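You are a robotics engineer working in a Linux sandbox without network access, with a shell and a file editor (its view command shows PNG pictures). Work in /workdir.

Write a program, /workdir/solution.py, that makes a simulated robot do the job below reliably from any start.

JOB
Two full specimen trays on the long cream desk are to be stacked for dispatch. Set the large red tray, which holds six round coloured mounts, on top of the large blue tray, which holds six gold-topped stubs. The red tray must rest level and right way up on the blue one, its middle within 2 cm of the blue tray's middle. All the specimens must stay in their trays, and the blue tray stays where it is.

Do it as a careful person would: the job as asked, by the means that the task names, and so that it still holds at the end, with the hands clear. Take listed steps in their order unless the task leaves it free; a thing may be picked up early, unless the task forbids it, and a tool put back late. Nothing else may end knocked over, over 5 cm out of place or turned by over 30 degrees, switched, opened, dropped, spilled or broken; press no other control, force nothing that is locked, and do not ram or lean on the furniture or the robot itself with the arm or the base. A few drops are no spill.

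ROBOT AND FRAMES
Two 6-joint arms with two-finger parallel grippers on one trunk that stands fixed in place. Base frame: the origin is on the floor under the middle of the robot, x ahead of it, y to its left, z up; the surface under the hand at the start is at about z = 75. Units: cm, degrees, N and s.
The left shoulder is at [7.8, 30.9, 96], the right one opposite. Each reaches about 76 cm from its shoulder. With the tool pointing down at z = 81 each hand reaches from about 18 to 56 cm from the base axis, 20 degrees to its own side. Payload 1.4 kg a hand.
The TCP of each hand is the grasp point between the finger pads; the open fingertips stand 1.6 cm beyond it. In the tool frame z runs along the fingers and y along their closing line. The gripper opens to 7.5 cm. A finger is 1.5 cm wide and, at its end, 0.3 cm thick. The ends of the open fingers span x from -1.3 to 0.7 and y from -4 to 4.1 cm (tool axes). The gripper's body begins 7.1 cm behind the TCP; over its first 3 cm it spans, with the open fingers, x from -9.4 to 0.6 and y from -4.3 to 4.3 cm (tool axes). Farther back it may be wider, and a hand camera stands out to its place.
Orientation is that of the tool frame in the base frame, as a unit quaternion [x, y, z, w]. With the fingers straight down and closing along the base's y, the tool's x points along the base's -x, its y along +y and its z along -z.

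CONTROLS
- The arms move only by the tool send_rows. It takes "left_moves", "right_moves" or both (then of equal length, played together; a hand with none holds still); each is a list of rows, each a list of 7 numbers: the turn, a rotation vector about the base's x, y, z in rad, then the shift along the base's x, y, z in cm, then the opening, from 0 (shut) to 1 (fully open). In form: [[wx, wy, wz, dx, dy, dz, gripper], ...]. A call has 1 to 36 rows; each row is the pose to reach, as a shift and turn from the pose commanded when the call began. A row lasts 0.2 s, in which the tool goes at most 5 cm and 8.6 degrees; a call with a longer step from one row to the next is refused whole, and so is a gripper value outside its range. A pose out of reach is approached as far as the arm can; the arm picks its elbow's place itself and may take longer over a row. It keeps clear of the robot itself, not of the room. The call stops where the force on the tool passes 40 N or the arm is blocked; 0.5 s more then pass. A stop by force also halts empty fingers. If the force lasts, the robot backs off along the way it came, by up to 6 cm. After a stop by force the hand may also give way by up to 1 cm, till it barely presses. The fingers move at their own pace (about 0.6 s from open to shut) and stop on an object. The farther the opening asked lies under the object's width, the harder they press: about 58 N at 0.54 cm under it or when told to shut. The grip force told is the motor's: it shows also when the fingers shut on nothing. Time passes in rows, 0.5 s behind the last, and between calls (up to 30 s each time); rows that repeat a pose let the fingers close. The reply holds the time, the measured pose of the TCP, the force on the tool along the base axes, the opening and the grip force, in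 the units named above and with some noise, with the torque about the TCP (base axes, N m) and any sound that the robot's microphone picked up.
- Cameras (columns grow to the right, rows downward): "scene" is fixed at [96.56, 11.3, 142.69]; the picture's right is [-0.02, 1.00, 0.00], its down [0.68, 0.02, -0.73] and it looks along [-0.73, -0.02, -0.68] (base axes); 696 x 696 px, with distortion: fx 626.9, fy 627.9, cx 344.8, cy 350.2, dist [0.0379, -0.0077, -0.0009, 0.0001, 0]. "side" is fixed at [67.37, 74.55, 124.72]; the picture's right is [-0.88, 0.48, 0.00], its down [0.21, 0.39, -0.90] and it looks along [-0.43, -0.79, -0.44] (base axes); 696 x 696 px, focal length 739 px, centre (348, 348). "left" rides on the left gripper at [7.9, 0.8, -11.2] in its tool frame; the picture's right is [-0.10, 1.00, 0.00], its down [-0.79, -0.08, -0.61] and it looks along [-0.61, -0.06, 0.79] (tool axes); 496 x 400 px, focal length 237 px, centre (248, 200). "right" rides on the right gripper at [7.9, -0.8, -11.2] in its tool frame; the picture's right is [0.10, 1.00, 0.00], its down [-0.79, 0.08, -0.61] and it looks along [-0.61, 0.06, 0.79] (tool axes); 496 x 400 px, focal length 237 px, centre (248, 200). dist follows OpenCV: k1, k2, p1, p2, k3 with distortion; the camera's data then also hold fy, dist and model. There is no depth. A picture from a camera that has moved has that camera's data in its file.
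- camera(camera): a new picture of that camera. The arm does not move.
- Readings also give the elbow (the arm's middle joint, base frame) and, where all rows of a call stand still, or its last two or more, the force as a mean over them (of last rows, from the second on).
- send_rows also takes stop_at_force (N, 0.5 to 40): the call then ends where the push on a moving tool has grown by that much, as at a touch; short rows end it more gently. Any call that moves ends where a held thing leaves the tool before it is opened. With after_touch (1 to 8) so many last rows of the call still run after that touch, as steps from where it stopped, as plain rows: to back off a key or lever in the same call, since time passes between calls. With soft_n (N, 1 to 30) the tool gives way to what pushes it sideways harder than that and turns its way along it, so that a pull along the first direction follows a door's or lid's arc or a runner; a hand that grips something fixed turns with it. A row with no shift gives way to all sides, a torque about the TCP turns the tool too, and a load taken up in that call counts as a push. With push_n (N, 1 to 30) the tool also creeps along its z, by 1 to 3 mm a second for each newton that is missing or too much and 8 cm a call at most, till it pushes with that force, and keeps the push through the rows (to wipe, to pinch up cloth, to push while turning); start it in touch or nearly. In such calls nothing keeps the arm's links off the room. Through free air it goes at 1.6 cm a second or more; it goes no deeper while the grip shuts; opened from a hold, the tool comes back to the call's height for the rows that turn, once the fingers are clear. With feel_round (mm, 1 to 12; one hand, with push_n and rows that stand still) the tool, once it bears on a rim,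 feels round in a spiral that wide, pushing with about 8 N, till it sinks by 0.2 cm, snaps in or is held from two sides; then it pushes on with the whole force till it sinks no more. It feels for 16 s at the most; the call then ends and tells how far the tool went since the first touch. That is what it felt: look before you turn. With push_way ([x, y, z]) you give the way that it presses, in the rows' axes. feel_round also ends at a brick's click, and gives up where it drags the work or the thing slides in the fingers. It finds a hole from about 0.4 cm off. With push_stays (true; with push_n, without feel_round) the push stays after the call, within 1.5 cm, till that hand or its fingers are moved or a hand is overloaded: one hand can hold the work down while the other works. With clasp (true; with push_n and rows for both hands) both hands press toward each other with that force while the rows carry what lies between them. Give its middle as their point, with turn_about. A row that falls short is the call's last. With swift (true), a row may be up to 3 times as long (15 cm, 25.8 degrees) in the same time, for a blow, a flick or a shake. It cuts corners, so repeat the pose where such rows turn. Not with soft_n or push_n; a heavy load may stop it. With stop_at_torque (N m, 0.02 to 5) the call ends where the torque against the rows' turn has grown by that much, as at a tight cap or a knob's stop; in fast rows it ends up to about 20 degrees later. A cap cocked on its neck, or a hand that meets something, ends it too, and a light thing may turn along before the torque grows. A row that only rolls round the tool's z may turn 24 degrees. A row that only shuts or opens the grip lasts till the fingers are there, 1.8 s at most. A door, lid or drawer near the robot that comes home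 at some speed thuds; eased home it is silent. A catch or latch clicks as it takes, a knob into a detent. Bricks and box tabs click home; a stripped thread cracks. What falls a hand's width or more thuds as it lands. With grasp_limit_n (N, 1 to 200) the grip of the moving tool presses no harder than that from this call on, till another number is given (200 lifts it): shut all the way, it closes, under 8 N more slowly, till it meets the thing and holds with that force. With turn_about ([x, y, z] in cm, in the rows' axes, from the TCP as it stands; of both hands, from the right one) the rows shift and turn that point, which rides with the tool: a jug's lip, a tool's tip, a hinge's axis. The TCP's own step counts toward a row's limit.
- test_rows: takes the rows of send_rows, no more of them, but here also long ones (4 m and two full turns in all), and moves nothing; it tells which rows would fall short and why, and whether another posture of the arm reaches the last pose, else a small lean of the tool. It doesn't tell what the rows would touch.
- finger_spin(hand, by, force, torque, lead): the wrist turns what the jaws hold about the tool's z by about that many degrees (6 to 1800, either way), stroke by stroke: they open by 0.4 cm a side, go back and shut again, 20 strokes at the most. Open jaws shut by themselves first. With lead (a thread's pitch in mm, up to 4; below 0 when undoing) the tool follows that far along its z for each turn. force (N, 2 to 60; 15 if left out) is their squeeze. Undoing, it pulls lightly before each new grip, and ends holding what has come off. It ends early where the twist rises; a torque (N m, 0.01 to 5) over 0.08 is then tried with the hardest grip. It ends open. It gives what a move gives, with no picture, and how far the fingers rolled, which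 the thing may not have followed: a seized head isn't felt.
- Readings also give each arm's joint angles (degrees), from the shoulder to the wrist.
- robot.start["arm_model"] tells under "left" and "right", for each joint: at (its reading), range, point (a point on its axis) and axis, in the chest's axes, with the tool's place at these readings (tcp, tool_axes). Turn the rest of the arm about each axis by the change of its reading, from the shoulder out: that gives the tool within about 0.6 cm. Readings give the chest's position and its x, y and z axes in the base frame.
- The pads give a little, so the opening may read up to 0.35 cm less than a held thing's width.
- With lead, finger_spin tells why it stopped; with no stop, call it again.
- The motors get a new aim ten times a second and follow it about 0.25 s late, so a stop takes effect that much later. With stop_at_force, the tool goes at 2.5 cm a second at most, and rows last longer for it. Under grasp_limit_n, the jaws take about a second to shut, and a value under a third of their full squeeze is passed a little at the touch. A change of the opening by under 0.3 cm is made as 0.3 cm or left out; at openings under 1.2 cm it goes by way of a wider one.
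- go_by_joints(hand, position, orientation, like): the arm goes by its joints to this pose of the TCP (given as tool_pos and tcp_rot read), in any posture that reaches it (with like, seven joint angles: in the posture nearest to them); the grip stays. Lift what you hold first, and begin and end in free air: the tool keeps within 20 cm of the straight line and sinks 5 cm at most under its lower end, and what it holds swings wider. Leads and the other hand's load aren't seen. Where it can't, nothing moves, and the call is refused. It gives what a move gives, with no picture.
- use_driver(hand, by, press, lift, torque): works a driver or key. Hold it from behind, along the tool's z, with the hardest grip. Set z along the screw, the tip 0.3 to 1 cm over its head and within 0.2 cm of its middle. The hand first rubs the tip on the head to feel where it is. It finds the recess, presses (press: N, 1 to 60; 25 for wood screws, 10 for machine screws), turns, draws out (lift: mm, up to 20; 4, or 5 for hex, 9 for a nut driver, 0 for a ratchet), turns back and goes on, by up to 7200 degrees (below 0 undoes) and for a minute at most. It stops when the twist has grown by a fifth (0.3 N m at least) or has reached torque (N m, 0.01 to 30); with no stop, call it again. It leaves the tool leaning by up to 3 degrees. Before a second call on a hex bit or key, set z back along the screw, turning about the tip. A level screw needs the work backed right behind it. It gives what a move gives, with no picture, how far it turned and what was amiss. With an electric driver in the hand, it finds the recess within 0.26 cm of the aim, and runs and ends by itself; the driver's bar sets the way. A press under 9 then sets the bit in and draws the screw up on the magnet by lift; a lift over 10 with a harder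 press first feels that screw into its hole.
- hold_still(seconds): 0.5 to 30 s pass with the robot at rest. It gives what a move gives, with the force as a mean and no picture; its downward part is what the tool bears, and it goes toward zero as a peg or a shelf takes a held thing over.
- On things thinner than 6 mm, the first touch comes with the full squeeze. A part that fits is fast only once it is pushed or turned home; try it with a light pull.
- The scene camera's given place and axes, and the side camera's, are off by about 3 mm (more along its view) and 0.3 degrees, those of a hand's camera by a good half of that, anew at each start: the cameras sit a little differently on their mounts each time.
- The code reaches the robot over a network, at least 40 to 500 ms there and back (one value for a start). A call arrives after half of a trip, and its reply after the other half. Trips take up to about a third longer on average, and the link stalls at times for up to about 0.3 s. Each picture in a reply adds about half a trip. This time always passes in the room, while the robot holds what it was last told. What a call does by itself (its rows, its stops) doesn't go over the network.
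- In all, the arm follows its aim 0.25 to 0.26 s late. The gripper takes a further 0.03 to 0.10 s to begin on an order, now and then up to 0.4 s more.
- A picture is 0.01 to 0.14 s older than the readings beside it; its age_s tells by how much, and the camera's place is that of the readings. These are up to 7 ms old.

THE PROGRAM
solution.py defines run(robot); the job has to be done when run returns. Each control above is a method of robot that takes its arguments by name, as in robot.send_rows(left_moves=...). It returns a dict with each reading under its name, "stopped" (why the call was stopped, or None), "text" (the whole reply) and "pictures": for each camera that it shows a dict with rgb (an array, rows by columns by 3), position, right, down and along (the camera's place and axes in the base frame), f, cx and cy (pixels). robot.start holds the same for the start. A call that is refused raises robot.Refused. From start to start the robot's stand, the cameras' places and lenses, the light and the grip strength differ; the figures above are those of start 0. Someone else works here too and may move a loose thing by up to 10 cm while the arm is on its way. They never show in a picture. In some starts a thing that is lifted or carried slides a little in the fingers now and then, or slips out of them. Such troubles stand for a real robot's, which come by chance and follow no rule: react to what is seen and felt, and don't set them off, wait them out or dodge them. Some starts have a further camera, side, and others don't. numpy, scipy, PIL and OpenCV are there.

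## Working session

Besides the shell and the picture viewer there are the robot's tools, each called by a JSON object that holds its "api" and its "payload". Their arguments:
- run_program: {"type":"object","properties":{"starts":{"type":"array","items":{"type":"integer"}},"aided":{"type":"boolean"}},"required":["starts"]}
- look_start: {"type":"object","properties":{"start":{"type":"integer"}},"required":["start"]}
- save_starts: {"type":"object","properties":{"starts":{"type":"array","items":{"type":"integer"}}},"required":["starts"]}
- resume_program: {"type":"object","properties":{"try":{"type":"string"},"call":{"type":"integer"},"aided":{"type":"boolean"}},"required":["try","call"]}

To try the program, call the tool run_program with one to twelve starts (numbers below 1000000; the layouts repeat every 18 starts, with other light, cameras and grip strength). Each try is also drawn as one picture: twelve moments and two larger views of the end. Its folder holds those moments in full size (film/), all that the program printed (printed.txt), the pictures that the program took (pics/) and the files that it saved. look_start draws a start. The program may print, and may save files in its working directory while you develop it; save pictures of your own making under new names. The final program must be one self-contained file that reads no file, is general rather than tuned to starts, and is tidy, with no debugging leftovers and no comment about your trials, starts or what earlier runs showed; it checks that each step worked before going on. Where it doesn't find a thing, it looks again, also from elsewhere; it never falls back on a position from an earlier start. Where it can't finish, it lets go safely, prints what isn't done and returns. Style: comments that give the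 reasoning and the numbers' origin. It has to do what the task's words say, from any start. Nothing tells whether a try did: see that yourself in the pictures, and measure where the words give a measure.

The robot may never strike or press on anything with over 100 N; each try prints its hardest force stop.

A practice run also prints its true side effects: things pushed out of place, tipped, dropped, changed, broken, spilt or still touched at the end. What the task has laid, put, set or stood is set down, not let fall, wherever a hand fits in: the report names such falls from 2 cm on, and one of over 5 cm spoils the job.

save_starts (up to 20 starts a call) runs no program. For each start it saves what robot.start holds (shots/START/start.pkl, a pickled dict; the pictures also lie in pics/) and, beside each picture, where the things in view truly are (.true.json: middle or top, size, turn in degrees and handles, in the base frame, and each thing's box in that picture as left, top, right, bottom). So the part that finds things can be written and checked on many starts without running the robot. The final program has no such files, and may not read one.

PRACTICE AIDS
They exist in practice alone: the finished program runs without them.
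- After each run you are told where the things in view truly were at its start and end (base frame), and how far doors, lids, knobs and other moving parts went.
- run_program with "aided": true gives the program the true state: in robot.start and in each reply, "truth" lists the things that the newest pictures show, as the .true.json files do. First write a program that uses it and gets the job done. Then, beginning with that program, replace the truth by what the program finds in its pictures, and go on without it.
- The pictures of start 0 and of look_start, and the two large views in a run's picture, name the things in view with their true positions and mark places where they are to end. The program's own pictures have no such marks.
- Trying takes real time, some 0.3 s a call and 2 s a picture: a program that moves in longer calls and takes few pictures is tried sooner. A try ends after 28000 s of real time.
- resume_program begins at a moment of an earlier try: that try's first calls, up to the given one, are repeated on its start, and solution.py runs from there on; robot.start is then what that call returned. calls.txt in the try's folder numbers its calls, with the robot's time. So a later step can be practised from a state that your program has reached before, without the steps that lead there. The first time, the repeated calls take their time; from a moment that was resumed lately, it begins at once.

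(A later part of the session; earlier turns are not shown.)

```bash
cd /workdir && cat core.py
```

```text
"""Stack the red specimen tray on the blue one.

The trays are of one size and do not nest, so the red one has to stand on the blue
one's 3 mm rim: some 4 mm off along both sides, and it can tip in.  The hands' readings
are off by more than that.  So every step is steered by pictures: a model of the tray's
outline is fitted in all cameras at once, which gives the trays' poses and also where
the cameras and hands truly are.  One hand pinches a wall of the red tray and carries
it low and level, while the other hand's camera watches the blue tray from close by.

Lengths are in cm.  A pose is a 4 x 4 matrix in the base frame; a tray's origin is the
middle of its underside, with x along its length.  A step is a rotation vector and a
shift, both along the base's axes, as in a row of send_rows.
"""
import itertools

import cv2
import numpy as np
from numpy.linalg import inv, norm
from scipy.spatial.transform import Rotation

DESK_Z = 75.0
# The large trays, as measured in calibrated pictures.  The foot is 1 mm smaller all
# round than the rim, and both edges are slightly rounded off.
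LENGTH, WIDTH, HEIGHT, WALL, CORNER = 20.0, 14.0, 2.2, 0.3, 0.9
FOOT_INSET, FOOT_Z, RIM_Z = 0.11, 0.1, 2.15
CORNERS = np.array([[x * LENGTH / 2, y * WIDTH / 2, 0] for x in (1, -1) for y in (1, -1)])

# The fingertips reach 1.75 cm below the TCP of a leaning hand; this holds them 1.5 mm
# over the tray's floor (0.4 cm up), for the deepest grip on the wall.
GRIP_Z = 2.3
# 2.5 cm: 1.1 cm of room on each side of the wall, and clear of the mounts 2.7 cm in.
AJAR, SHUT = 0.33, 0.0
HOVER = 10.0            # from this high the hand's camera sees three walls
CARRY_Z = HEIGHT + 1.2  # clears the blue rim after a small slide, yet a fall stays short
FAST, SLOW = 25.0, 7.0  # top speeds, cm/s: in free air, and near or with the tray

# Command minus reading of the six joints, from the shoulder out: friction makes each
# trail by PLAY in the direction it moves, and the full tray (2 N) adds SAG.
PLAY = np.radians([0.2, 0.7, 0.35, 0.3, 0.25, 0.25])
SAG = np.radians([0.0, -0.9, -0.5, -0.5, 0.0, 0.0])

HANDS = {"left": 1, "right": -1}  # the sign of y on each hand's side


class GiveUp(Exception):
    """The job cannot be taken any further."""


# ---------------------------------------------------------------- poses

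def turn(x=0.0, y=0.0, z=0.0):
    """The rotation matrix of a rotation vector in degrees."""
    return Rotation.from_rotvec([x, y, z], degrees=True).as_matrix()


def pose(position=(0, 0, 0), rotation=np.eye(3)):
    matrix = np.eye(4)
    matrix[:3, :3] = Rotation.from_matrix(rotation).as_matrix()  # undoes any rounding
    matrix[:3, 3] = position
    return matrix


def apply(frame, points):
    return np.asarray(points) @ frame[:3, :3].T + frame[:3, 3]


def step_to(target, start):
    spin = Rotation.from_matrix(target[:3, :3] @ start[:3, :3].T).as_rotvec()
    return np.r_[spin, target[:3, 3] - start[:3, 3]]


def stepped(start, step):
    return pose(start[:3, 3] + step[3:], Rotation.from_rotvec(step[:3]).as_matrix() @ start[:3, :3])


def raised(frame, height):
    return pose((0, 0, height)) @ frame


def apart(a, b):
    """The horizontal distance between two poses."""
    return norm(a[:2, 3] - b[:2, 3])


def angle(a, b):
    return np.degrees(norm(step_to(a, b)[:3]))


def tilt(tray):
    return np.degrees(np.arccos(min(tray[2, 2], 1.0)))


def on_desk(tray):
    """The level pose on the desk straight below a tray."""
    heading = np.degrees(np.arctan2(tray[1, 0], tray[0, 0]))
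    return pose((*tray[:2, 3], DESK_Z), turn(z=heading))


def facing_like(place, tray):
    """A tray looks the same after half a turn: take the way round that turns it least."""
    return min((place, place @ pose(rotation=turn(z=180))), key=lambda p: angle(p, tray))


# ---------------------------------------------------------------- seeing

def tray_outline(spacing=0.4):
    """Points round the tray's plan, anticlockwise, and their outward normals."""
    centres = np.array([(1, 1, 0), (-1, 1, 0), (-1, -1, 0), (1, -1, 0)]) * [
        LENGTH / 2 - CORNER, WIDTH / 2 - CORNER, 0]
    points, normals = [], []
    for k, (centre, following) in enumerate(zip(centres, np.roll(centres, -1, axis=0))):
        side = np.linspace(centre, following, int(norm(following - centre) / spacing))
        for core, degrees in [(centre, 22.5), (centre, 45), (centre, 67.5), *((p, 90) for p in side)]:
            normals.append(turn(z=90 * k + degrees)[:, 0])
            points.append(core + CORNER * normals[-1])
    return np.array(points), np.array(normals)


OUTLINE, OUTWARD = tray_outline()
GAMMA = 2.2  # lenses blur linear light; on the raw values, edges lie 0.4 px too far in


def is_colour(rgb, colour):
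    """With the desk made neutral, its saturation is under 0.1 and a tray's near 0.7.

    The 12 grey levels keep the grain of dark pixels from counting as colour.
    """
    r, g, b = np.moveaxis(rgb, -1, 0)
    if colour == "red":
        return r - np.maximum(g, b) > 0.35 * (r + 12)
    return (b - r > 0.35 * (b + 12)) & (b - g > 0.12 * (b + 12))


def camera_pose(picture):
    return pose(picture["position"], np.c_[picture["right"], picture["down"], picture["along"]])


class View:
    """One picture.  Its camera sits at `mount` on a hand, or is itself the `carrier`."""

    def __init__(self, picture, mount):
        self.mount = mount
        self.focal = np.array([picture["f"], picture.get("fy", picture["f"])])
        self.centre = np.array([picture["cx"], picture["cy"]]) - 0.5
        self.distortion = np.asarray(picture.get("dist", np.zeros(5)), float)
        light = cv2.GaussianBlur((picture["rgb"] / np.float32(255)) ** GAMMA, (0, 0), 0.7)
        rgb = 255 * light ** (1 / GAMMA)
        # The lighter parts are mostly desk and floor: balance the colours on them.
        some = rgb[::4, ::4].reshape(-1, 3)
        low, high = np.percentile(some[:, 1], [60, 90])
        white = np.median(some[(some[:, 1] >= low) & (some[:, 1] <= high)], axis=0)
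        self.rgb = (rgb * white.mean() / white).astype(np.float32)

    def project(self, carrier, points):
        """Pixels of base-frame points; those behind the camera land far outside."""
        x, y, z = np.moveaxis(apply(inv(carrier @ self.mount), points), -1, 0)
        x, y = x / np.maximum(z, 1), y / np.maximum(z, 1)
        k1, k2, p1, p2, k3 = self.distortion
        r2 = np.minimum(x * x + y * y, 1)
        radial = 1 + r2 * (k1 + r2 * (k2 + r2 * k3))
        bent = np.stack([x * radial + 2 * p1 * x * y + p2 * (r2 + 2 * x * x),
                         y * radial + 2 * p2 * x * y + p1 * (r2 + 2 * y * y)], axis=-1)
        return np.where(z[..., None] > 1, bent * self.focal + self.centre, -1e4).clip(-1e4, 1e4)

    def sample(self, pixels):
        """Colours at a 2-D array of pixels; black outside the picture."""
        return cv2.remap(self.rgb, pixels.astype(np.float32), None, cv2.INTER_LINEAR)

    def edges(self, carrier, tray, colour, reach):
        """Look for the tray's silhouette within `reach` pixels of where it should be.

        Gives the model points whose edge was found, that edge's pixel, its outward
        direction, and the number of points where the colour runs on beyond the reach.
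        """
        eye = apply(inv(tray), (carrier @ self.mount)[:3, 3])
        # A wall that faces the camera ends the silhouette at its foot, any other at its rim.
        facing = np.sum(OUTWARD * (eye - OUTLINE), axis=1, keepdims=True) > 0
        model = np.where(facing, OUTLINE - FOOT_INSET * OUTWARD + [0, 0, FOOT_Z], OUTLINE + [0, 0, RIM_Z])
        pixels = self.project(carrier, apply(tray, model))
        along = self.project(carrier, apply(tray, model + 0.05 * np.cross([0, 0, 1], OUTWARD))) - pixels
        outward = along[:, ::-1] * [-1, 1] / (norm(along, axis=1, keepdims=True) + 1e-9)

        # The last tray-coloured sample on each ray is the edge, which skips the specimens.
        offsets = np.arange(-reach - 4, reach + 4.1, 0.5)
        rays = self.sample(pixels[:, None] + offsets[:, None] * outward[:, None])
        last = np.max(is_colour(rays, colour) * np.arange(len(offsets)), axis=1)
        beyond = last >= len(offsets) - 8
        found = np.flatnonzero((last >= 8) & ~beyond)
        window = rays[found[:, None], last[found, None] + np.arange(-8, 9)]  # 4 px each way
        inside, outside = window[:, 2:5].mean(axis=1), window[:, 13:16].mean(axis=1)

        # The edge lies at the middle of the steepest part of the change in light.
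        slope = np.einsum("ijk,ik->ij", np.diff(window ** GAMMA, axis=1)[:, 2:14], outside - inside)
        slope = np.maximum(slope - 0.5 * slope.max(axis=1, keepdims=True), 0)
        offset = offsets[last[found]] + 0.5 * slope @ (np.arange(12) - 5.5) / (slope.sum(axis=1) + 1e-9)

        # Dark fingers and the picture's border only hide a tray; so does red over blue.
        lit = outside.max(axis=1) > 0.75 * inside.max(axis=1)
        true = lit | is_colour(outside, "blue") if colour == "red" else lit & ~is_colour(outside, "red")
        true &= is_colour(inside, colour) & (window.max(axis=2).min(axis=1) > 3)
        found, offset = found[true], offset[true, None]
        return model[found], pixels[found] + offset * outward[found], outward[found], beyond.sum()


def spread(degrees, cm):
    return np.r_[np.radians([degrees] * 3), [cm] * 3]


def spread_flat(degrees, cm):
    """For a tray that can only slide and turn on what it stands on."""
    return np.r_[np.radians([0.01, 0.01, degrees]), cm, cm, 0.005]


class Belief:
    """The poses of cameras, hands and trays, with their joint covariance (a Kalman filter)."""

    def __init__(self, poses, covariance):
        self.poses, self.covariance = dict(poses), covariance.copy()
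        self.slots = {name: slice(6 * k, 6 * k + 6) for k, name in enumerate(poses)}

    def copy(self):
        return Belief(self.poses, self.covariance)

    def loosen(self, name, sigma):
        """Allow for a further unknown move of about sigma."""
        self.covariance[self.slots[name], self.slots[name]] += np.diag(sigma ** 2)

    def doubt(self, name, other):
        """How far, in cm, the one may be off relative to the other."""
        difference = np.zeros((3, len(self.covariance)))
        difference[:, self.slots[name]][:, 3:] = np.eye(3)
        difference[:, self.slots[other]][:, 3:] = -np.eye(3)
        return np.sqrt(np.trace(difference @ self.covariance @ difference.T))

    def fitted(self, views, colour):
        """The belief after fitting one tray's outline in all views, coarse to fine.

        32 px covers a hand that is 6 degrees and 1 cm off.  Edges are good to 0.2 px but
        neighbours share their errors, so each counts as good to 1 px.
        """
        new, prior = self.copy(), inv(self.covariance)
        for reach in (32, 24, 16, 8, 4, 4):
            edges = {name: view.edges(new.poses[name], new.poses[colour], colour, reach)
                     for name, view in views.items()}
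            for _ in range(4):
                information = prior.copy()
                gradient = prior @ np.concatenate([step_to(new.poses[n], self.poses[n]) for n in self.poses])
                for name, (model, pixels, outward, _) in edges.items():
                    carrier, tray = new.poses[name], new.poses[colour]
                    points = apply(tray, model)
                    miss, *nudged = (np.sum((views[name].project(carrier, points + d) - pixels) * outward, axis=1)
                                     for d in np.r_[np.zeros((1, 3)), 0.01 * np.eye(3)])
                    rate = (np.array(nudged) - miss).T / 0.01
                    jacobian = np.zeros((len(miss), len(prior)))
                    jacobian[:, self.slots[colour]] = np.c_[np.cross(points - tray[:3, 3], rate), rate]
                    jacobian[:, self.slots[name]] = -np.c_[np.cross(points - carrier[:3, 3], rate), rate]
                    weight = 1 / (1 + (4 * miss / reach) ** 2) ** 2  # stray edges fade out
                    information += jacobian.T @ (jacobian * weight[:, None])
                    gradient += jacobian.T @ (weight * miss)
                change = -np.linalg.solve(information, gradient)
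                new.poses = {n: stepped(p, change[self.slots[n]]) for n, p in new.poses.items()}
        new.covariance = inv(information)
        return new

    def evidence(self, views, colour):
        """For each view, the number of outline points that agree and that disagree."""
        counts = {}
        for name, view in views.items():
            model, pixels, _, beyond = view.edges(self.poses[name], self.poses[colour], colour, 6)
            miss = norm(view.project(self.poses[name], apply(self.poses[colour], model)) - pixels, axis=1)
            counts[name] = np.array([np.sum(miss < 1), np.sum(miss > 2) + beyond])
        return counts

    def guesses(self, views, colour, height):
        """The three likeliest poses of a tray `height` over the desk, within the arms' range.

        The pictures are laid onto the plane through the tray's middle, and a rectangle of
        the large trays' size is matched there, so small things of the same colour lose.
        """
        cell = 0.5
        x, y = np.meshgrid(np.arange(5, 95, cell), np.arange(-60, 60, cell))
        plane = np.stack([x, y, np.full_like(x, DESK_Z + height + HEIGHT / 2)], axis=-1)
        votes = np.zeros(x.shape, np.float32)
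        for name, view in views.items():
            rgb = view.sample(view.project(self.poses[name], plane))
            hit = is_colour(rgb, colour)
            if hit.any():  # light pixels speak against; dark ones may be the robot in front
                votes += np.where(hit, 1.0, -1.0 * (rgb.max(axis=-1) > np.median(rgb[hit].max(axis=-1))))
        u, v = np.meshgrid(*[np.arange(-16, 16.1, cell)] * 2)
        headings, scores = np.arange(0, 180, 5), []
        for c, s in zip(np.cos(np.radians(headings)), np.sin(np.radians(headings))):
            out = np.maximum(abs(c * u + s * v) - LENGTH / 2, abs(c * v - s * u) - WIDTH / 2)
            shape = np.where(out < 0, 1.0, -0.3 * ((out > 1) & (out < 3)))
            scores.append(cv2.filter2D(votes, -1, shape, borderType=cv2.BORDER_CONSTANT))
        score, best = np.max(scores, axis=0), np.argmax(scores, axis=0)
        for _ in range(3):
            at = np.unravel_index(score.argmax(), score.shape)
            if score[at] * cell ** 2 < 0.25 * LENGTH * WIDTH:
                return
            yield pose((x[at], y[at], DESK_Z + height), turn(z=headings[best[at]]))
            score[np.hypot(x - x[at], y - y[at]) < WIDTH / 2] = 0


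def convincing(counts, least):
    """A whole outline has 162 points."""
    agree, disagree = counts
    return agree >= least and disagree <= 0.25 * agree


# ---------------------------------------------------------------- moving

class Arm:
    """One arm's kinematics, and moves that make up for the friction in its joints."""
< truncated lines 315-442 >
...pdate the belief.  True if both trays' poses are known."""
        self.views = {name: View(self.robot.camera(camera=name)["pictures"][name], mount)
                      for name, mount in self.mounts.items()}
        for side in HANDS:
            self.belief.loosen(side, spread(0.02, 0.01))
        self.locate("blue")  # it may be all but hidden by the red one; then it stays as known
        return self.locate("red") and "blue" in self.known

    def locate(self, colour):
        """Fit a tray where it is expected, or else wherever its colour shows."""
        free = colour == "red" and self.touched
        trials = self.trials(colour, free)
        for trial in trials:
            fit = trial.fitted(self.views, colour)
            counts = fit.evidence(self.views, colour)
            misled = [name for name, (agree, disagree) in counts.items() if disagree > 10 + 0.3 * agree]
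            if 0 < len(misled) < len(counts) and convincing(sum(counts[n] for n in counts if n not in misled), 100):
                views = {name: view for name, view in self.views.items() if name not in misled}
                fit = trial.fitted(views, colour)
                counts = fit.evidence(views, colour)
            if convincing(sum(counts.values()), 60):
                self.belief = fit
                self.known.add(colour)
                if colour == "red":
                    self.seeing = {name for name in counts if convincing(counts[name], 30)}
                return True
        return False

    def trials(self, colour, free):
        """Beliefs to start a fit from, the likeliest first."""
        if colour in self.known:
            trial = self.belief.copy()
            trial.loosen(colour, spread(3, 1) if free else spread_flat(2, 0.5))
            yield trial
        for height in (0, HEIGHT, CARRY_Z) if free else (0,):
            for guess in self.belief.guesses(self.views, colour, height):
                trial = self.belief.copy()
                trial.poses[colour] = facing_like(guess, self.belief.poses[colour])
                trial.loosen(colour, spread(10, 3) if free else spread_flat(10, 3))
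                yield trial

    def search(self):
        """Look; if need be with the hands aside and their cameras on other parts of the desk."""
        if self.look():
            return
        for spot in ((45, 0), (55, 20), (45, -25), (65, -5), (30, 0)):
            for side in HANDS:
                self.park(side, spot)
            self.parked.clear()
            if self.look():
                return
        raise GiveUp("the two trays are not both in sight")

    # -------- moving the hands

    def move(self, side, change, opening, speed, extra=0.0):
        """Move an arm's joints and carry the belief along with the readings."""
        arm, poses = self.arms[side], self.belief.poses
        before = arm.tool()
        done = arm.move(change, opening, speed, extra)
        step = step_to(arm.tool(), before)
        hand = stepped(poses[side], step)
        if self.holder == side:
            poses["red"] = hand @ inv(poses[side]) @ poses["red"]
        poses[side] = hand
        # The readings' error drifts with the posture, by about 1.5 degrees over 30 cm.
        way = norm(step[3:]) + 20 * norm(step[:3])
        self.belief.loosen(side, spread(0.2 + 0.04 * way, 0.05 + 0.02 * way))
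        self.parked.discard(side)
        return done

    def commanded(self, side, target):
        """The pose, in the arm's own model, at which the hand truly is at `target`."""
        arm = self.arms[side]
        return stepped(target, step_to(arm.forward(arm.joints())[0], self.belief.poses[side]))

    def shift(self, side, target, opening, extra=0.0):
        """A short, slow move of the hand to a true pose, or as near as it gets."""
        arm = self.arms[side]
        model = stepped(arm.forward(arm.joints())[0], step_to(target, self.belief.poses[side]))
        return self.move(side, arm.solve(model, arm.joints())[0] - arm.joints(), opening, SLOW, extra)

    def travel(self, side, target, opening):
        """A long move through free air, in legs of at most 60 degrees at any joint."""
        arm = self.arms[side]
        joints = arm.posture(target)
        if joints is None:
            return False
        legs = int(np.degrees(abs(joints - arm.joints()).max()) // 60) + 1
        return all(self.move(side, (joints - arm.joints()) / left, opening, FAST) for left in range(legs, 0, -1))

    def park(self, side, spot):
        """Stand a hand aside, 20 cm over the desk, with its camera on a spot (x, y).

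        The spot is put 20 degrees off the fingers' line, in the half of the picture that
        the gripper leaves free.  26 cm to the side keeps clear of the other hand there.
        """
        sign = HANDS[side]
        eye = np.array([np.clip(spot[0] - 10, 20, 35), sign * np.clip(sign * spot[1] + 26, 32, 44), DESK_Z + 30])
        ray = np.r_[spot, DESK_Z] - eye
        across = np.cross([1, 0, 0], ray)
        axes = np.c_[np.cross(across, ray), across, ray]
        rotation = axes / norm(axes, axis=0) @ turn(y=20)
        if self.travel(side, pose(eye - rotation @ self.mounts[side][:3, 3], rotation), 1.0):
            self.parked.add(side)

    def back_off(self, side):
        """Open, and draw the fingers up out of the tray."""
        self.holder = None
        self.move(side, np.zeros(6), AJAR, SLOW)
        self.shift(side, raised(self.belief.poses[side], 5), AJAR)

    # -------- choosing the grip

    def goal(self):
        return facing_like(raised(self.blue, HEIGHT), self.red)

    def crowded(self, wall, along):
        """Whether a mount or the blue tray stands where a finger has to go."""
        grip = self.red @ wall_grip(wall, along, 0, 0)  # its y points into the tray
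        x, y = np.meshgrid(np.linspace(-1.4, 1.4, 8), np.linspace(0.6, 1.9, 5))
        # At the height of the mounts' tops, free room shows only red in at least one view.
        inner = apply(grip, np.stack([x, y, np.full_like(x, GRIP_Z - 2.0)], axis=-1))
        free = any(is_colour(view.sample(view.project(self.belief.poses[name], inner)), "red").all()
                   for name, view in self.views.items() if name in self.seeing)
        tips = apply(inv(self.blue) @ grip, np.stack([x, 0.4 - y, np.full_like(x, 1.75)], axis=-1))
        return not free or np.all(abs(tips) < [LENGTH / 2 + 0.2, WIDTH / 2 + 0.2, HEIGHT], axis=-1).any()

    def plan(self):
        """The hand, the grip and the place to take the tray to.

        The middle of a long wall is best, as the weight has least lever there.  If no grip
        reaches both trays, the red one is first set down in line with the blue one.
        """
        def cost(spot):
            wall, along = spot
            return (norm(wall_grip(wall, along, 0, 0)[:2, 3]) + 0.7 * abs(along)
                    + 10 * self.crowded(wall, along) + 4 * self.failures.count(spot))

        spots = sorted(itertools.product(range(4), (0, -2, 2, -4, 4)), key=cost)
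        end = np.sign((inv(self.goal()) @ self.red)[0, 3])
        beside = raised(self.goal(), -HEIGHT) @ pose((end * (LENGTH + 7), 0, 0))
        choices = [(spots[:10], self.goal()), (spots[:10], beside), (spots[10:], self.goal()), (spots[10:], beside)]
        for some, place in choices:
            if place is beside and apart(place, self.red) < 2:
                continue
            for spot, lean, side, flip in itertools.product(some, (-20, -10, -30, 0, 15), HANDS, (0, 1)):
                grip = wall_grip(*spot, flip, lean)
                if self.reaches(self.arms[side], grip, place):
                    return side, spot, grip, place
        raise GiveUp("no hand reaches the red tray")

    def reaches(self, arm, grip, place):
        """Whether one posture serves all the way, with 6 degrees spare for the readings' error."""
        first, last = on_desk(self.red), on_desk(place)
        joints = arm.posture(self.red @ grip, 6)
        if joints is None or arm.solve(raised(self.red @ grip, HOVER), joints)[1] > 0.1:
            return False
        for share in (0, 0.5, 1):
            tray = raised(stepped(first, share * step_to(last, first)), CARRY_Z)
            joints, miss = arm.solve(tray @ grip, joints, 6)
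            if miss > 0.1:
                return False
        return True

    # -------- taking, carrying and setting down

    def take(self, side, spot, grip):
        """Bring the fingers down astride the wall and shut them.  False if it came to nothing."""
        planned = self.red
        for other in HANDS:
            if other != side and other not in self.parked:
                self.park(other, self.blue[:2, 3])
        if not self.travel(side, raised(planned @ grip, HOVER), AJAR):
            self.failures.append(spot)
            return False
        # The fingertips pass the rim at 1.6 cm: above that they must be astride the wall.
        heights, tries = [5.5, 2.6, 0.9, 0.0], 0
        while self.look() and side in self.seeing and tries < 12:
            if apart(self.red, planned) > 1.5 or angle(self.red, planned) > 8:
                print("The red tray has been moved.")
                self.back_off(side)
                return False
            hand = self.belief.poses[side]
            off = (inv(self.red @ wall_grip(*spot, 0, 0)) @ hand)[:3, 3] * [1, 1, -1]
            astride = abs(off[0]) < 0.6 and abs(off[1]) < 0.35 and angle(hand, self.red @ grip) < 2.5
            if tries and len(heights) > 1 and off[2] < heights[0] + 0.7 and (astride or len(heights) != 3):
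                heights.pop(0)
            elif len(heights) == 1 and off[2] < 0.15 and astride:
                return self.shut(side, spot)
            tries += 1
            if not self.shift(side, self.red @ raised(grip, heights[0]), AJAR):
                break
        self.failures.append(spot)
        self.back_off(side)
        return False

    def shut(self, side, spot):
        self.touched = True
        self.arms[side].send([[0, 0, 0, 0, 0, 0, SHUT]] * 4)
        # On the wall the opening reads about 0.25 cm: none means a miss, more means a mount.
        if 0.1 < self.arms[side].read("opening") < 0.7:
            self.holder = side
            return True
        self.failures.append(spot)
        self.back_off(side)
        return False

    def steer(self, target, extra=0.0):
        """Move the held tray towards a pose and look.  True if it is still in the fingers."""
        side = self.holder
        self.shift(side, target @ inv(self.red) @ self.belief.poses[side], SHUT, extra)
        if self.arms[side].read("opening") < 0.1:
            self.holder = None
        seen = self.look() or self.look()
        if not seen and self.holder:
            raise GiveUp("the red tray was lost from sight")
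        if self.holder and self.grip_depth() < 0:
            self.holder = None
        if not self.holder:
            print("The red tray has slipped out of the fingers.")
        return bool(self.holder)

    def grip_depth(self):
        """How far the fingertips reach down the wall: 1.65 cm in a fresh grip."""
        return HEIGHT + 1.75 - (inv(self.red) @ self.belief.poses[self.holder])[2, 3]

    def carry(self, place):
        """Lift the tray and take it over a place, 9 cm at a time.  Gives where to set it down."""
        if not self.steer(raised(on_desk(self.red), CARRY_Z), SAG):
            return None
        for _ in range(14):
            here = on_desk(self.red)
            way = step_to(on_desk(place), here)
            if norm(way[3:]) < 1:
                return place
            # With half of the grip gone, take a new one while there is bare desk below.
            if self.grip_depth() < 0.8 and apart(here, self.blue) > np.hypot(LENGTH, WIDTH):
                print("The red tray has slid in the fingers; setting it down for a new grip.")
                return here
            clear = apply(self.red, CORNERS)[:, 2].min() > DESK_Z + HEIGHT + 0.5
            share = clear / np.ceil(max(norm(way[3:]) / 9, np.degrees(norm(way[:3])) / 25))
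            if not self.steer(raised(stepped(here, share * way), CARRY_Z)):
                return None
            if place[2, 3] > DESK_Z + 1:
                place = self.goal()
        raise GiveUp("the red tray could not be carried to the blue one")

    def set_down(self, place):
        """Line the tray up 5 mm over its place, then lower it until it stands on all sides."""
        stacking = place[2, 3] > DESK_Z + 1
        for _ in range(3):
            for _ in range(5):
                place = self.goal() if stacking else place
                if not self.steer(raised(place, 0.55)):
                    return
                gaps = apply(inv(place) @ self.red, CORNERS)[:, 2]
                if not stacking or (apart(self.red, place) < 0.17 and angle(self.red, place) < 1 and gaps.max() < 1):
                    break
            for _ in range(4):
                # Aiming 2 mm too low costs the soft arm under 1 N and makes sure of the touch.
                if not self.steer(raised(place, -0.2)):
                    return
                if apply(inv(place) @ self.red, CORNERS)[:, 2].max() < 0.2:
                    break
            if not stacking or self.stacked(0.3):
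                return

    def stacked(self, within):
        """Level on the blue rim: a tray that has tipped in leans by 5 degrees or more."""
        rise = self.red[2, 3] - self.blue[2, 3]
        return apart(self.red, self.blue) < within and abs(rise - HEIGHT) < 0.3 and tilt(self.red) < 2

    def let_go_safely(self):
        """Lower what is held by feel, 6 cm at most, and open."""
        side = self.holder
        if side:
            self.arms[side].send([[0, 0, 0, 0, 0, -0.3 * k, SHUT] for k in range(1, 21)], stop_at_force=7)
            self.back_off(side)

    def do(self):
        self.search()
        for _ in range(8):
            side, spot, grip, place = self.plan()
            if self.take(side, spot, grip):
                place = self.carry(place)
                if place is not None:
                    self.set_down(place)
                self.back_off(side)
            self.search()
            # Up to 4 mm off, two opposite walls carry it; by 5 mm it is worth another go.
            if self.stacked(0.5):
                self.park(side, self.blue[:2, 3])
                self.search()
                if self.stacked(0.5):
                    return
        if not self.stacked(2.0):
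            raise GiveUp("the red tray did not come to rest level on the blue one")


def run(robot):
    job = Job(robot)
    try:
        job.do()
        print(f"Done: the red tray rests on the blue one, {apart(job.red, job.blue):.2f} cm off its middle "
              f"and level to {tilt(job.red):.1f} degrees.")
    except (GiveUp, robot.Refused) as reason:
        job.let_go_safely()
        print(f"Not done: the trays are not stacked, as {reason}.")
```

```bash
cd /workdir && cat dev.py && cat last.py && cat summ.py && cat t3.py && ls runs
```

```text
# ================= development harness (not part of the final program) =================
import os
def _f(T):
    r=Rotation.from_matrix(T[:3,:3]).as_euler('ZYX',degrees=True)
    return '[%.2f %.2f %.2f|%.1f %.1f %.1f]'%(*T[:3,3],*r)
def _d(d): return '[%.2f %.2f %.2f|%.1f %.1f %.1f]'%(*d[3:],*np.degrees(d[:3]))
_LOG=[]
def log(*a): _LOG.append(' '.join(str(x) for x in a))
_look,_move,_plan,_shift,_run=Job.look,Job.move,Job.plan,Job.shift,run
def look(self):
    ok=_look(self)
    ev={c:' '.join('%s%d/%d'%(n[:2],*v) for n,v in self.belief.evidence(self.views,c).items()) for c in ('red','blue')}
    log('  look',ok,'red',_f(self.red),'rel',_f(inv(self.goal())@self.red),'blue',_f(self.blue),ev['red'],'|',ev['blue'],'depth %.2f'%self.grip_depth() if self.holder else '')
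    return ok
def shift(self,side,target,opening,extra=0.0):
    want=step_to(target,self.belief.poses[side]); r=_shift(self,side,target,opening,extra); a=self.arms[side]
    log(' shift',side,_d(want),'miss',_d(step_to(self.belief.poses[side],target)),a.reading['stopped'],a.read('contact_force'),a.read('opening'),a.read('joint angles'),'t',a.reading['time_s'])
    return r
def move(self,side,change,opening,speed,extra=0.0):
    r=_move(self,side,change,opening,speed,extra); a=self.arms[side]
    if speed==FAST: log(' travel',side,_f(a.tool()),a.reading['stopped'],a.read('joint angles'))
    if not r: log('STOP',a.reading['text'][:300].replace('\n',' / '))
    return r
def plan(self):
    r=_plan(self); log('PLAN',r[0],r[1],_f(r[2]),_f(r[3])); return r
Job.look,Job.move,Job.plan,Job.shift=look,move,plan,shift
def run(robot):
    try: _run(robot)
    finally: open('log.txt','w').write('\n'.join(_LOG)+'\n')
import cv2,glob,numpy as np,sys
d=glob.glob('runs/%s*'%sys.argv[1])[0]; upto=int(sys.argv[2]) if len(sys.argv)>2 else 9999
def g(c,shape):
    f=[x for x in sorted(glob.glob(d+'/pics/*_%s.png'%c)) if int(x.split('/')[-1].split('_')[0])<=upto]
    print(f[-1:])
    return cv2.imread(f[-1]) if f else np.zeros(shape,np.uint8)
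h=np.vstack([g('left',0),g('right',0)])
o=[cv2.copyMakeBorder(g(c,(696,696,3)),0,104,0,0,0) for c in('scene','side')]
cv2.imwrite('pics/d.png',np.hstack([h,*o]))
import sys,glob,re
for d in sorted(glob.glob('runs/*')):
    n=int(d.split('/')[1][:3])
    if int(sys.argv[1])<=n<=int(sys.argv[2]):
        print('==',d)
        for l in open(d+'/printed.txt'):
            if re.search(sys.argv[3] if len(sys.argv)>3 else '',l): print(l.rstrip()[:int(sys.argv[4]) if len(sys.argv)>4 else 220])
from core import *; from util import *
import time
class R:
    def __init__(s,st,drop):
        s.start=dict(st); s.start['pictures']={k:v for k,v in st['pictures'].items() if k not in drop}
    def camera(s,camera): return s.start
for i in range(18):
    s=load(i); tr=sorted([x for x in truth(i) if x['name']=='spare tray'],key=lambda x:-x['centre'][0])
    for drop in ((),('side',)):
        t0=time.time(); j=Job(R(s,drop)); ok=j.look(); t1=time.time()
        p=j.plan()
        print(i,ok,np.round(j.red[:2,3]-tr[0]['centre'][:2],1),np.round(j.blue[:2,3]-tr[1]['centre'][:2],1),*[' '.join('%d/%d'%tuple(v) for v in j.belief.evidence(j.views,c).values())+' |' for c in('red','blue')],p[:2],round(np.degrees(np.arccos(-p[2][2,2]))),'%.1f %.1f'%(t1-t0,time.time()-t1))
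002_start0
003_start0
004_start1
004_start10
004_start2
004_start3
004_start4
004_start5
004_start6
004_start7
004_start8
004_start9
```

```bash
cd /workdir && sed -n 310,446p core.py
```

```text
# ---------------------------------------------------------------- moving

class Arm:
    """One arm's kinematics, and moves that make up for the friction in its joints."""

    def __init__(self, robot, side):
        self.robot, self.side, self.reading = robot, side, robot.start
        model = robot.start["arm_model"][side]
        chest = pose(robot.start["chest position"], np.array(robot.start["chest axes"]).T)
        self.real = norm(model["axis"], axis=1) > 0.5  # one of the seven entries is a blank
        self.home = np.radians(model["at"])[self.real]
        self.low, self.high = np.radians(model["range"])[self.real].T
        self.pivots = apply(chest, model["point"])[self.real]
        self.axes = np.array(model["axis"])[self.real] @ chest[:3, :3].T
        self.home_tool = chest @ pose(model["tcp"], np.array(model["tool_axes"]).T)
        self.slack = np.zeros(6)  # where in its play each joint stands

    def read(self, quantity):
        return self.reading[f"{self.side}_{quantity}"]

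    def joints(self):
        return np.radians(self.read("joint angles"))[self.real]

    def tool(self):
        """The TCP's pose as the motors tell it."""
        return pose(self.read("tool_pos"), Rotation.from_quat(self.read("tcp_rot")).as_matrix())

    def forward(self, joints):
        """The tool's pose and the Jacobian at these joint angles."""
        link, pivots, axes = np.eye(4), [], []
        spins = Rotation.from_rotvec(self.axes * (joints - self.home)[:, None]).as_matrix()
        for spin, pivot, axis in zip(spins, self.pivots, self.axes):
            pivots.append(apply(link, pivot))
            axes.append(link[:3, :3] @ axis)
            link = link @ np.r_[np.c_[spin, pivot - spin @ pivot], [[0, 0, 0, 1]]]
        tool = link @ self.home_tool
        return tool, np.c_[axes, np.cross(axes, tool[:3, 3] - pivots)].T

    def solve(self, target, joints, margin=0.0):
        """Joint angles for a pose, `margin` degrees inside their range, and the miss in cm."""
        low, high = self.low + np.radians(margin), self.high - np.radians(margin)
        low[2] += np.radians(3 * margin)  # a nearly straight elbow has no reach in hand
        scale = np.array([20, 20, 20, 1, 1, 1])  # a turn counts as at 20 cm from the TCP
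        for _ in range(40):
            joints = joints.clip(low, high)
            tool, jacobian = self.forward(joints)
            miss, jacobian = scale * step_to(target, tool), scale[:, None] * jacobian
            if norm(miss) < 0.005:
                break
            change = np.linalg.solve(jacobian.T @ jacobian + np.eye(6), jacobian.T @ miss)
            joints = joints + change * min(1, 0.4 / abs(change).max())
        return joints.clip(low, high), norm(miss)

    def posture(self, target, margin=0.0):
        """Elbow-up joint angles for a pose, or None where it is out of reach."""
        outward = target[:3, 3] - self.pivots[0]
        swing = np.arctan2(outward[1], outward[0]) * self.axes[0, 2]
        for roll in (-60, 60):
            joints, miss = self.solve(target, np.r_[swing, np.radians([30, 90, 60, 90, roll])], margin)
            if miss < 0.1:
                return joints
        return None

    def move(self, change, opening, speed, extra=0.0):
        """Turn the joints by `change`, easing in and out.  True if nothing stopped it.

        A joint that reverses is first led through its play (in part only, for a change
        under 0.4 degrees, or it would hunt); `extra` is added early in the same way.
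        """
        lead = (np.sign(change) * PLAY - self.slack) * np.minimum(abs(change) / np.radians(0.4), 1)
        self.slack = (self.slack + lead + change).clip(-PLAY, PLAY)
        joints = self.joints()
        start = self.forward(joints)[0]
        whole = step_to(self.forward(joints + change + lead + extra)[0], start)
        # A turn counts as at 25 cm from the joint; the eased move peaks at 1.6 times its mean.
        seconds = 1.6 * max(norm(whole[3:]), 25 * abs(change).max()) / speed
        count = int(np.clip(np.ceil(seconds / 0.2), 3, 35))
        rows = []
        for share in (1 - np.cos(np.linspace(0, np.pi, count + 1)[1:])) / 2:
            at = joints + share * change + min(3 * share, 1) * (lead + extra)
            rows.append([*step_to(self.forward(at)[0], start).tolist(), opening])
        return self.send(rows + rows[-1:])

    def send(self, rows, **options):
        self.reading = self.robot.send_rows(**{f"{self.side}_moves": rows}, **options)
        return not self.reading["stopped"]


# ---------------------------------------------------------------- the job

def wall_grip(wall, along, flip, lean):
    """The tool's pose in the tray's frame when it pinches a wall (0 to 3) from above.

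    It may lean within the wall's plane for more reach; a negative lean lowers the camera.
    """
    out = (WIDTH if wall % 2 else LENGTH) / 2 - WALL / 2
    down = turn(z=90 + 180 * flip) @ turn(y=180) @ turn(y=lean)
    return pose(rotation=turn(z=90 * wall)) @ pose((out, along, GRIP_Z), down)


class Job:
    def __init__(self, robot):
        self.robot = robot
        self.arms = {side: Arm(robot, side) for side in HANDS}
        poses, self.mounts = {}, {}
        for name, picture in robot.start["pictures"].items():
            poses[name] = self.arms[name].tool() if name in HANDS else camera_pose(picture)
            self.mounts[name] = inv(poses[name]) @ camera_pose(picture)
        # The errors that the robot's description gives for hands and fixed cameras.
        sigmas = [spread(4, 1) if name in HANDS else spread(0.3, 0.3) for name in poses]
        self.belief = Belief({**poses, "blue": pose(), "red": pose()},
                             np.diag(np.concatenate(sigmas + [spread(0.05, 0.03)] * 2) ** 2))
        self.known = set()     # the trays found so far
        self.views = {}        # the newest pictures
        self.seeing = set()    # the cameras in which the red tray was last made out
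        self.parked = set()    # the hands that stand aside and watch
        self.holder = None     # the hand that is shut on the tray
        self.touched = False   # whether the red tray may have left the desk's surface
        self.failures = []     # grips that could not be taken

    @property
    def red(self):
        return self.belief.poses["red"]

    @property
    def blue(self):
        return self.belief.poses["blue"]

    # -------- looking

    def look(self):
        """Take new pictures and update the belief.  True if both trays' poses are known."""
        self.views = {name: View(self.robot.camera(camera=name)["pictures"][name], mount)
                      for name, mount in self.mounts.items()}
        for side in HANDS:
            self.belief.loosen(side, spread(0.02, 0.01))
        self.locate("blue")  # it may be all but hidden by the red one; then it stays as known
```

```bash
cd /workdir && cat core.py dev.py > solution.py
```

```text
(no output)
```

{"api": "run_program", "payload": {"starts": [0], "aided": true}}

```text
start 0: the program ran to its end; ended at 62 s after 109 calls; force stops 0; side effects: none; picture: runs/005_start0/film.png
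truly, at the start (base frame, cm): spare tray middle [58.0, 5.7, 76.1], turned -135.0 degrees; spare tray middle [34.6, -17.7, 76.1], turned -135.0 degrees; silicon specimen stub middle [32.9, -23.0, 76.0], turned -135.0 degrees; pollen specimen stub middle [29.3, -19.4, 75.9], turned -135.0 degrees; silicon specimen stub middle [36.4, -19.4, 76.0], turned -135.0 degrees; pollen specimen stub middle [32.9, -15.9, 75.9], turned -135.0 degrees; silicon specimen stub middle [40.0, -15.9, 76.0], turned -135.0 degrees; pollen specimen stub middle [36.4, -12.4, 75.9], turned -135.0 degrees; magnetised broken bolt middle [42.1, -37.1, 76.4], turned -135.0 degrees; magnetised worn gear middle [47.4, -33.2, 75.7], turned -115.0 degrees; three-well stub holder middle [55.2, -26.9, 75.8], turned -135.0 degrees; polished steel mount middle [47.4, -43.1, 75.9], turned -135.0 degrees; paint brush middle [38.8, -47.5, 75.4], turned -131.0 degrees; impact test piece middle [53.0, -38.9, 75.5], turned -120.0 degrees; lab beaker middle [26.2, -55.9, 79.7], turned -135.0 degrees; polished brass mount middle [56.2, 0.4, 76.3], turned -135.0 degrees
truly, at the end (base frame, cm): spare tray middle [38.5, -14.3, 78.3], turned -135.0 degrees; spare tray middle [34.6, -17.7, 76.1], turned -135.0 degrees; polished brass mount middle [36.6, -12.4, 78.5], turned -135.0 degrees; polished steel mount middle [40.1, -8.8, 78.5], turned -135.0 degrees; polished steel mount middle [33.1, -15.9, 78.5], turned -135.0 degrees; polished steel mount middle [40.1, -15.8, 78.5], turned -135.0 degrees; polished copper mount middle [43.6, -12.3, 78.5], turned -135.0 degrees; polished brass mount middle [36.6, -19.4, 78.5], turned -134.0 degrees; pollen specimen stub middle [29.3, -19.4, 75.9], turned -135.0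 degrees; silicon specimen stub middle [32.9, -23.0, 76.0], turned -135.0 degrees; magnetised worn gear middle [47.4, -33.2, 75.7], turned -115.0 degrees; three-well stub holder middle [55.2, -26.9, 75.8], turned -135.0 degrees; magnetised broken bolt middle [42.1, -37.1, 76.4], turned -135.0 degrees; finished tray middle [67.2, -16.3, 75.6], turned -138.0 degrees; impact test piece middle [53.0, -38.9, 75.5], turned -120.0 degrees; polished steel mount middle [47.4, -43.1, 75.9], turned -135.0 degrees
Not done: the trays are not stacked, as the red tray could not be carried to the blue one.
```

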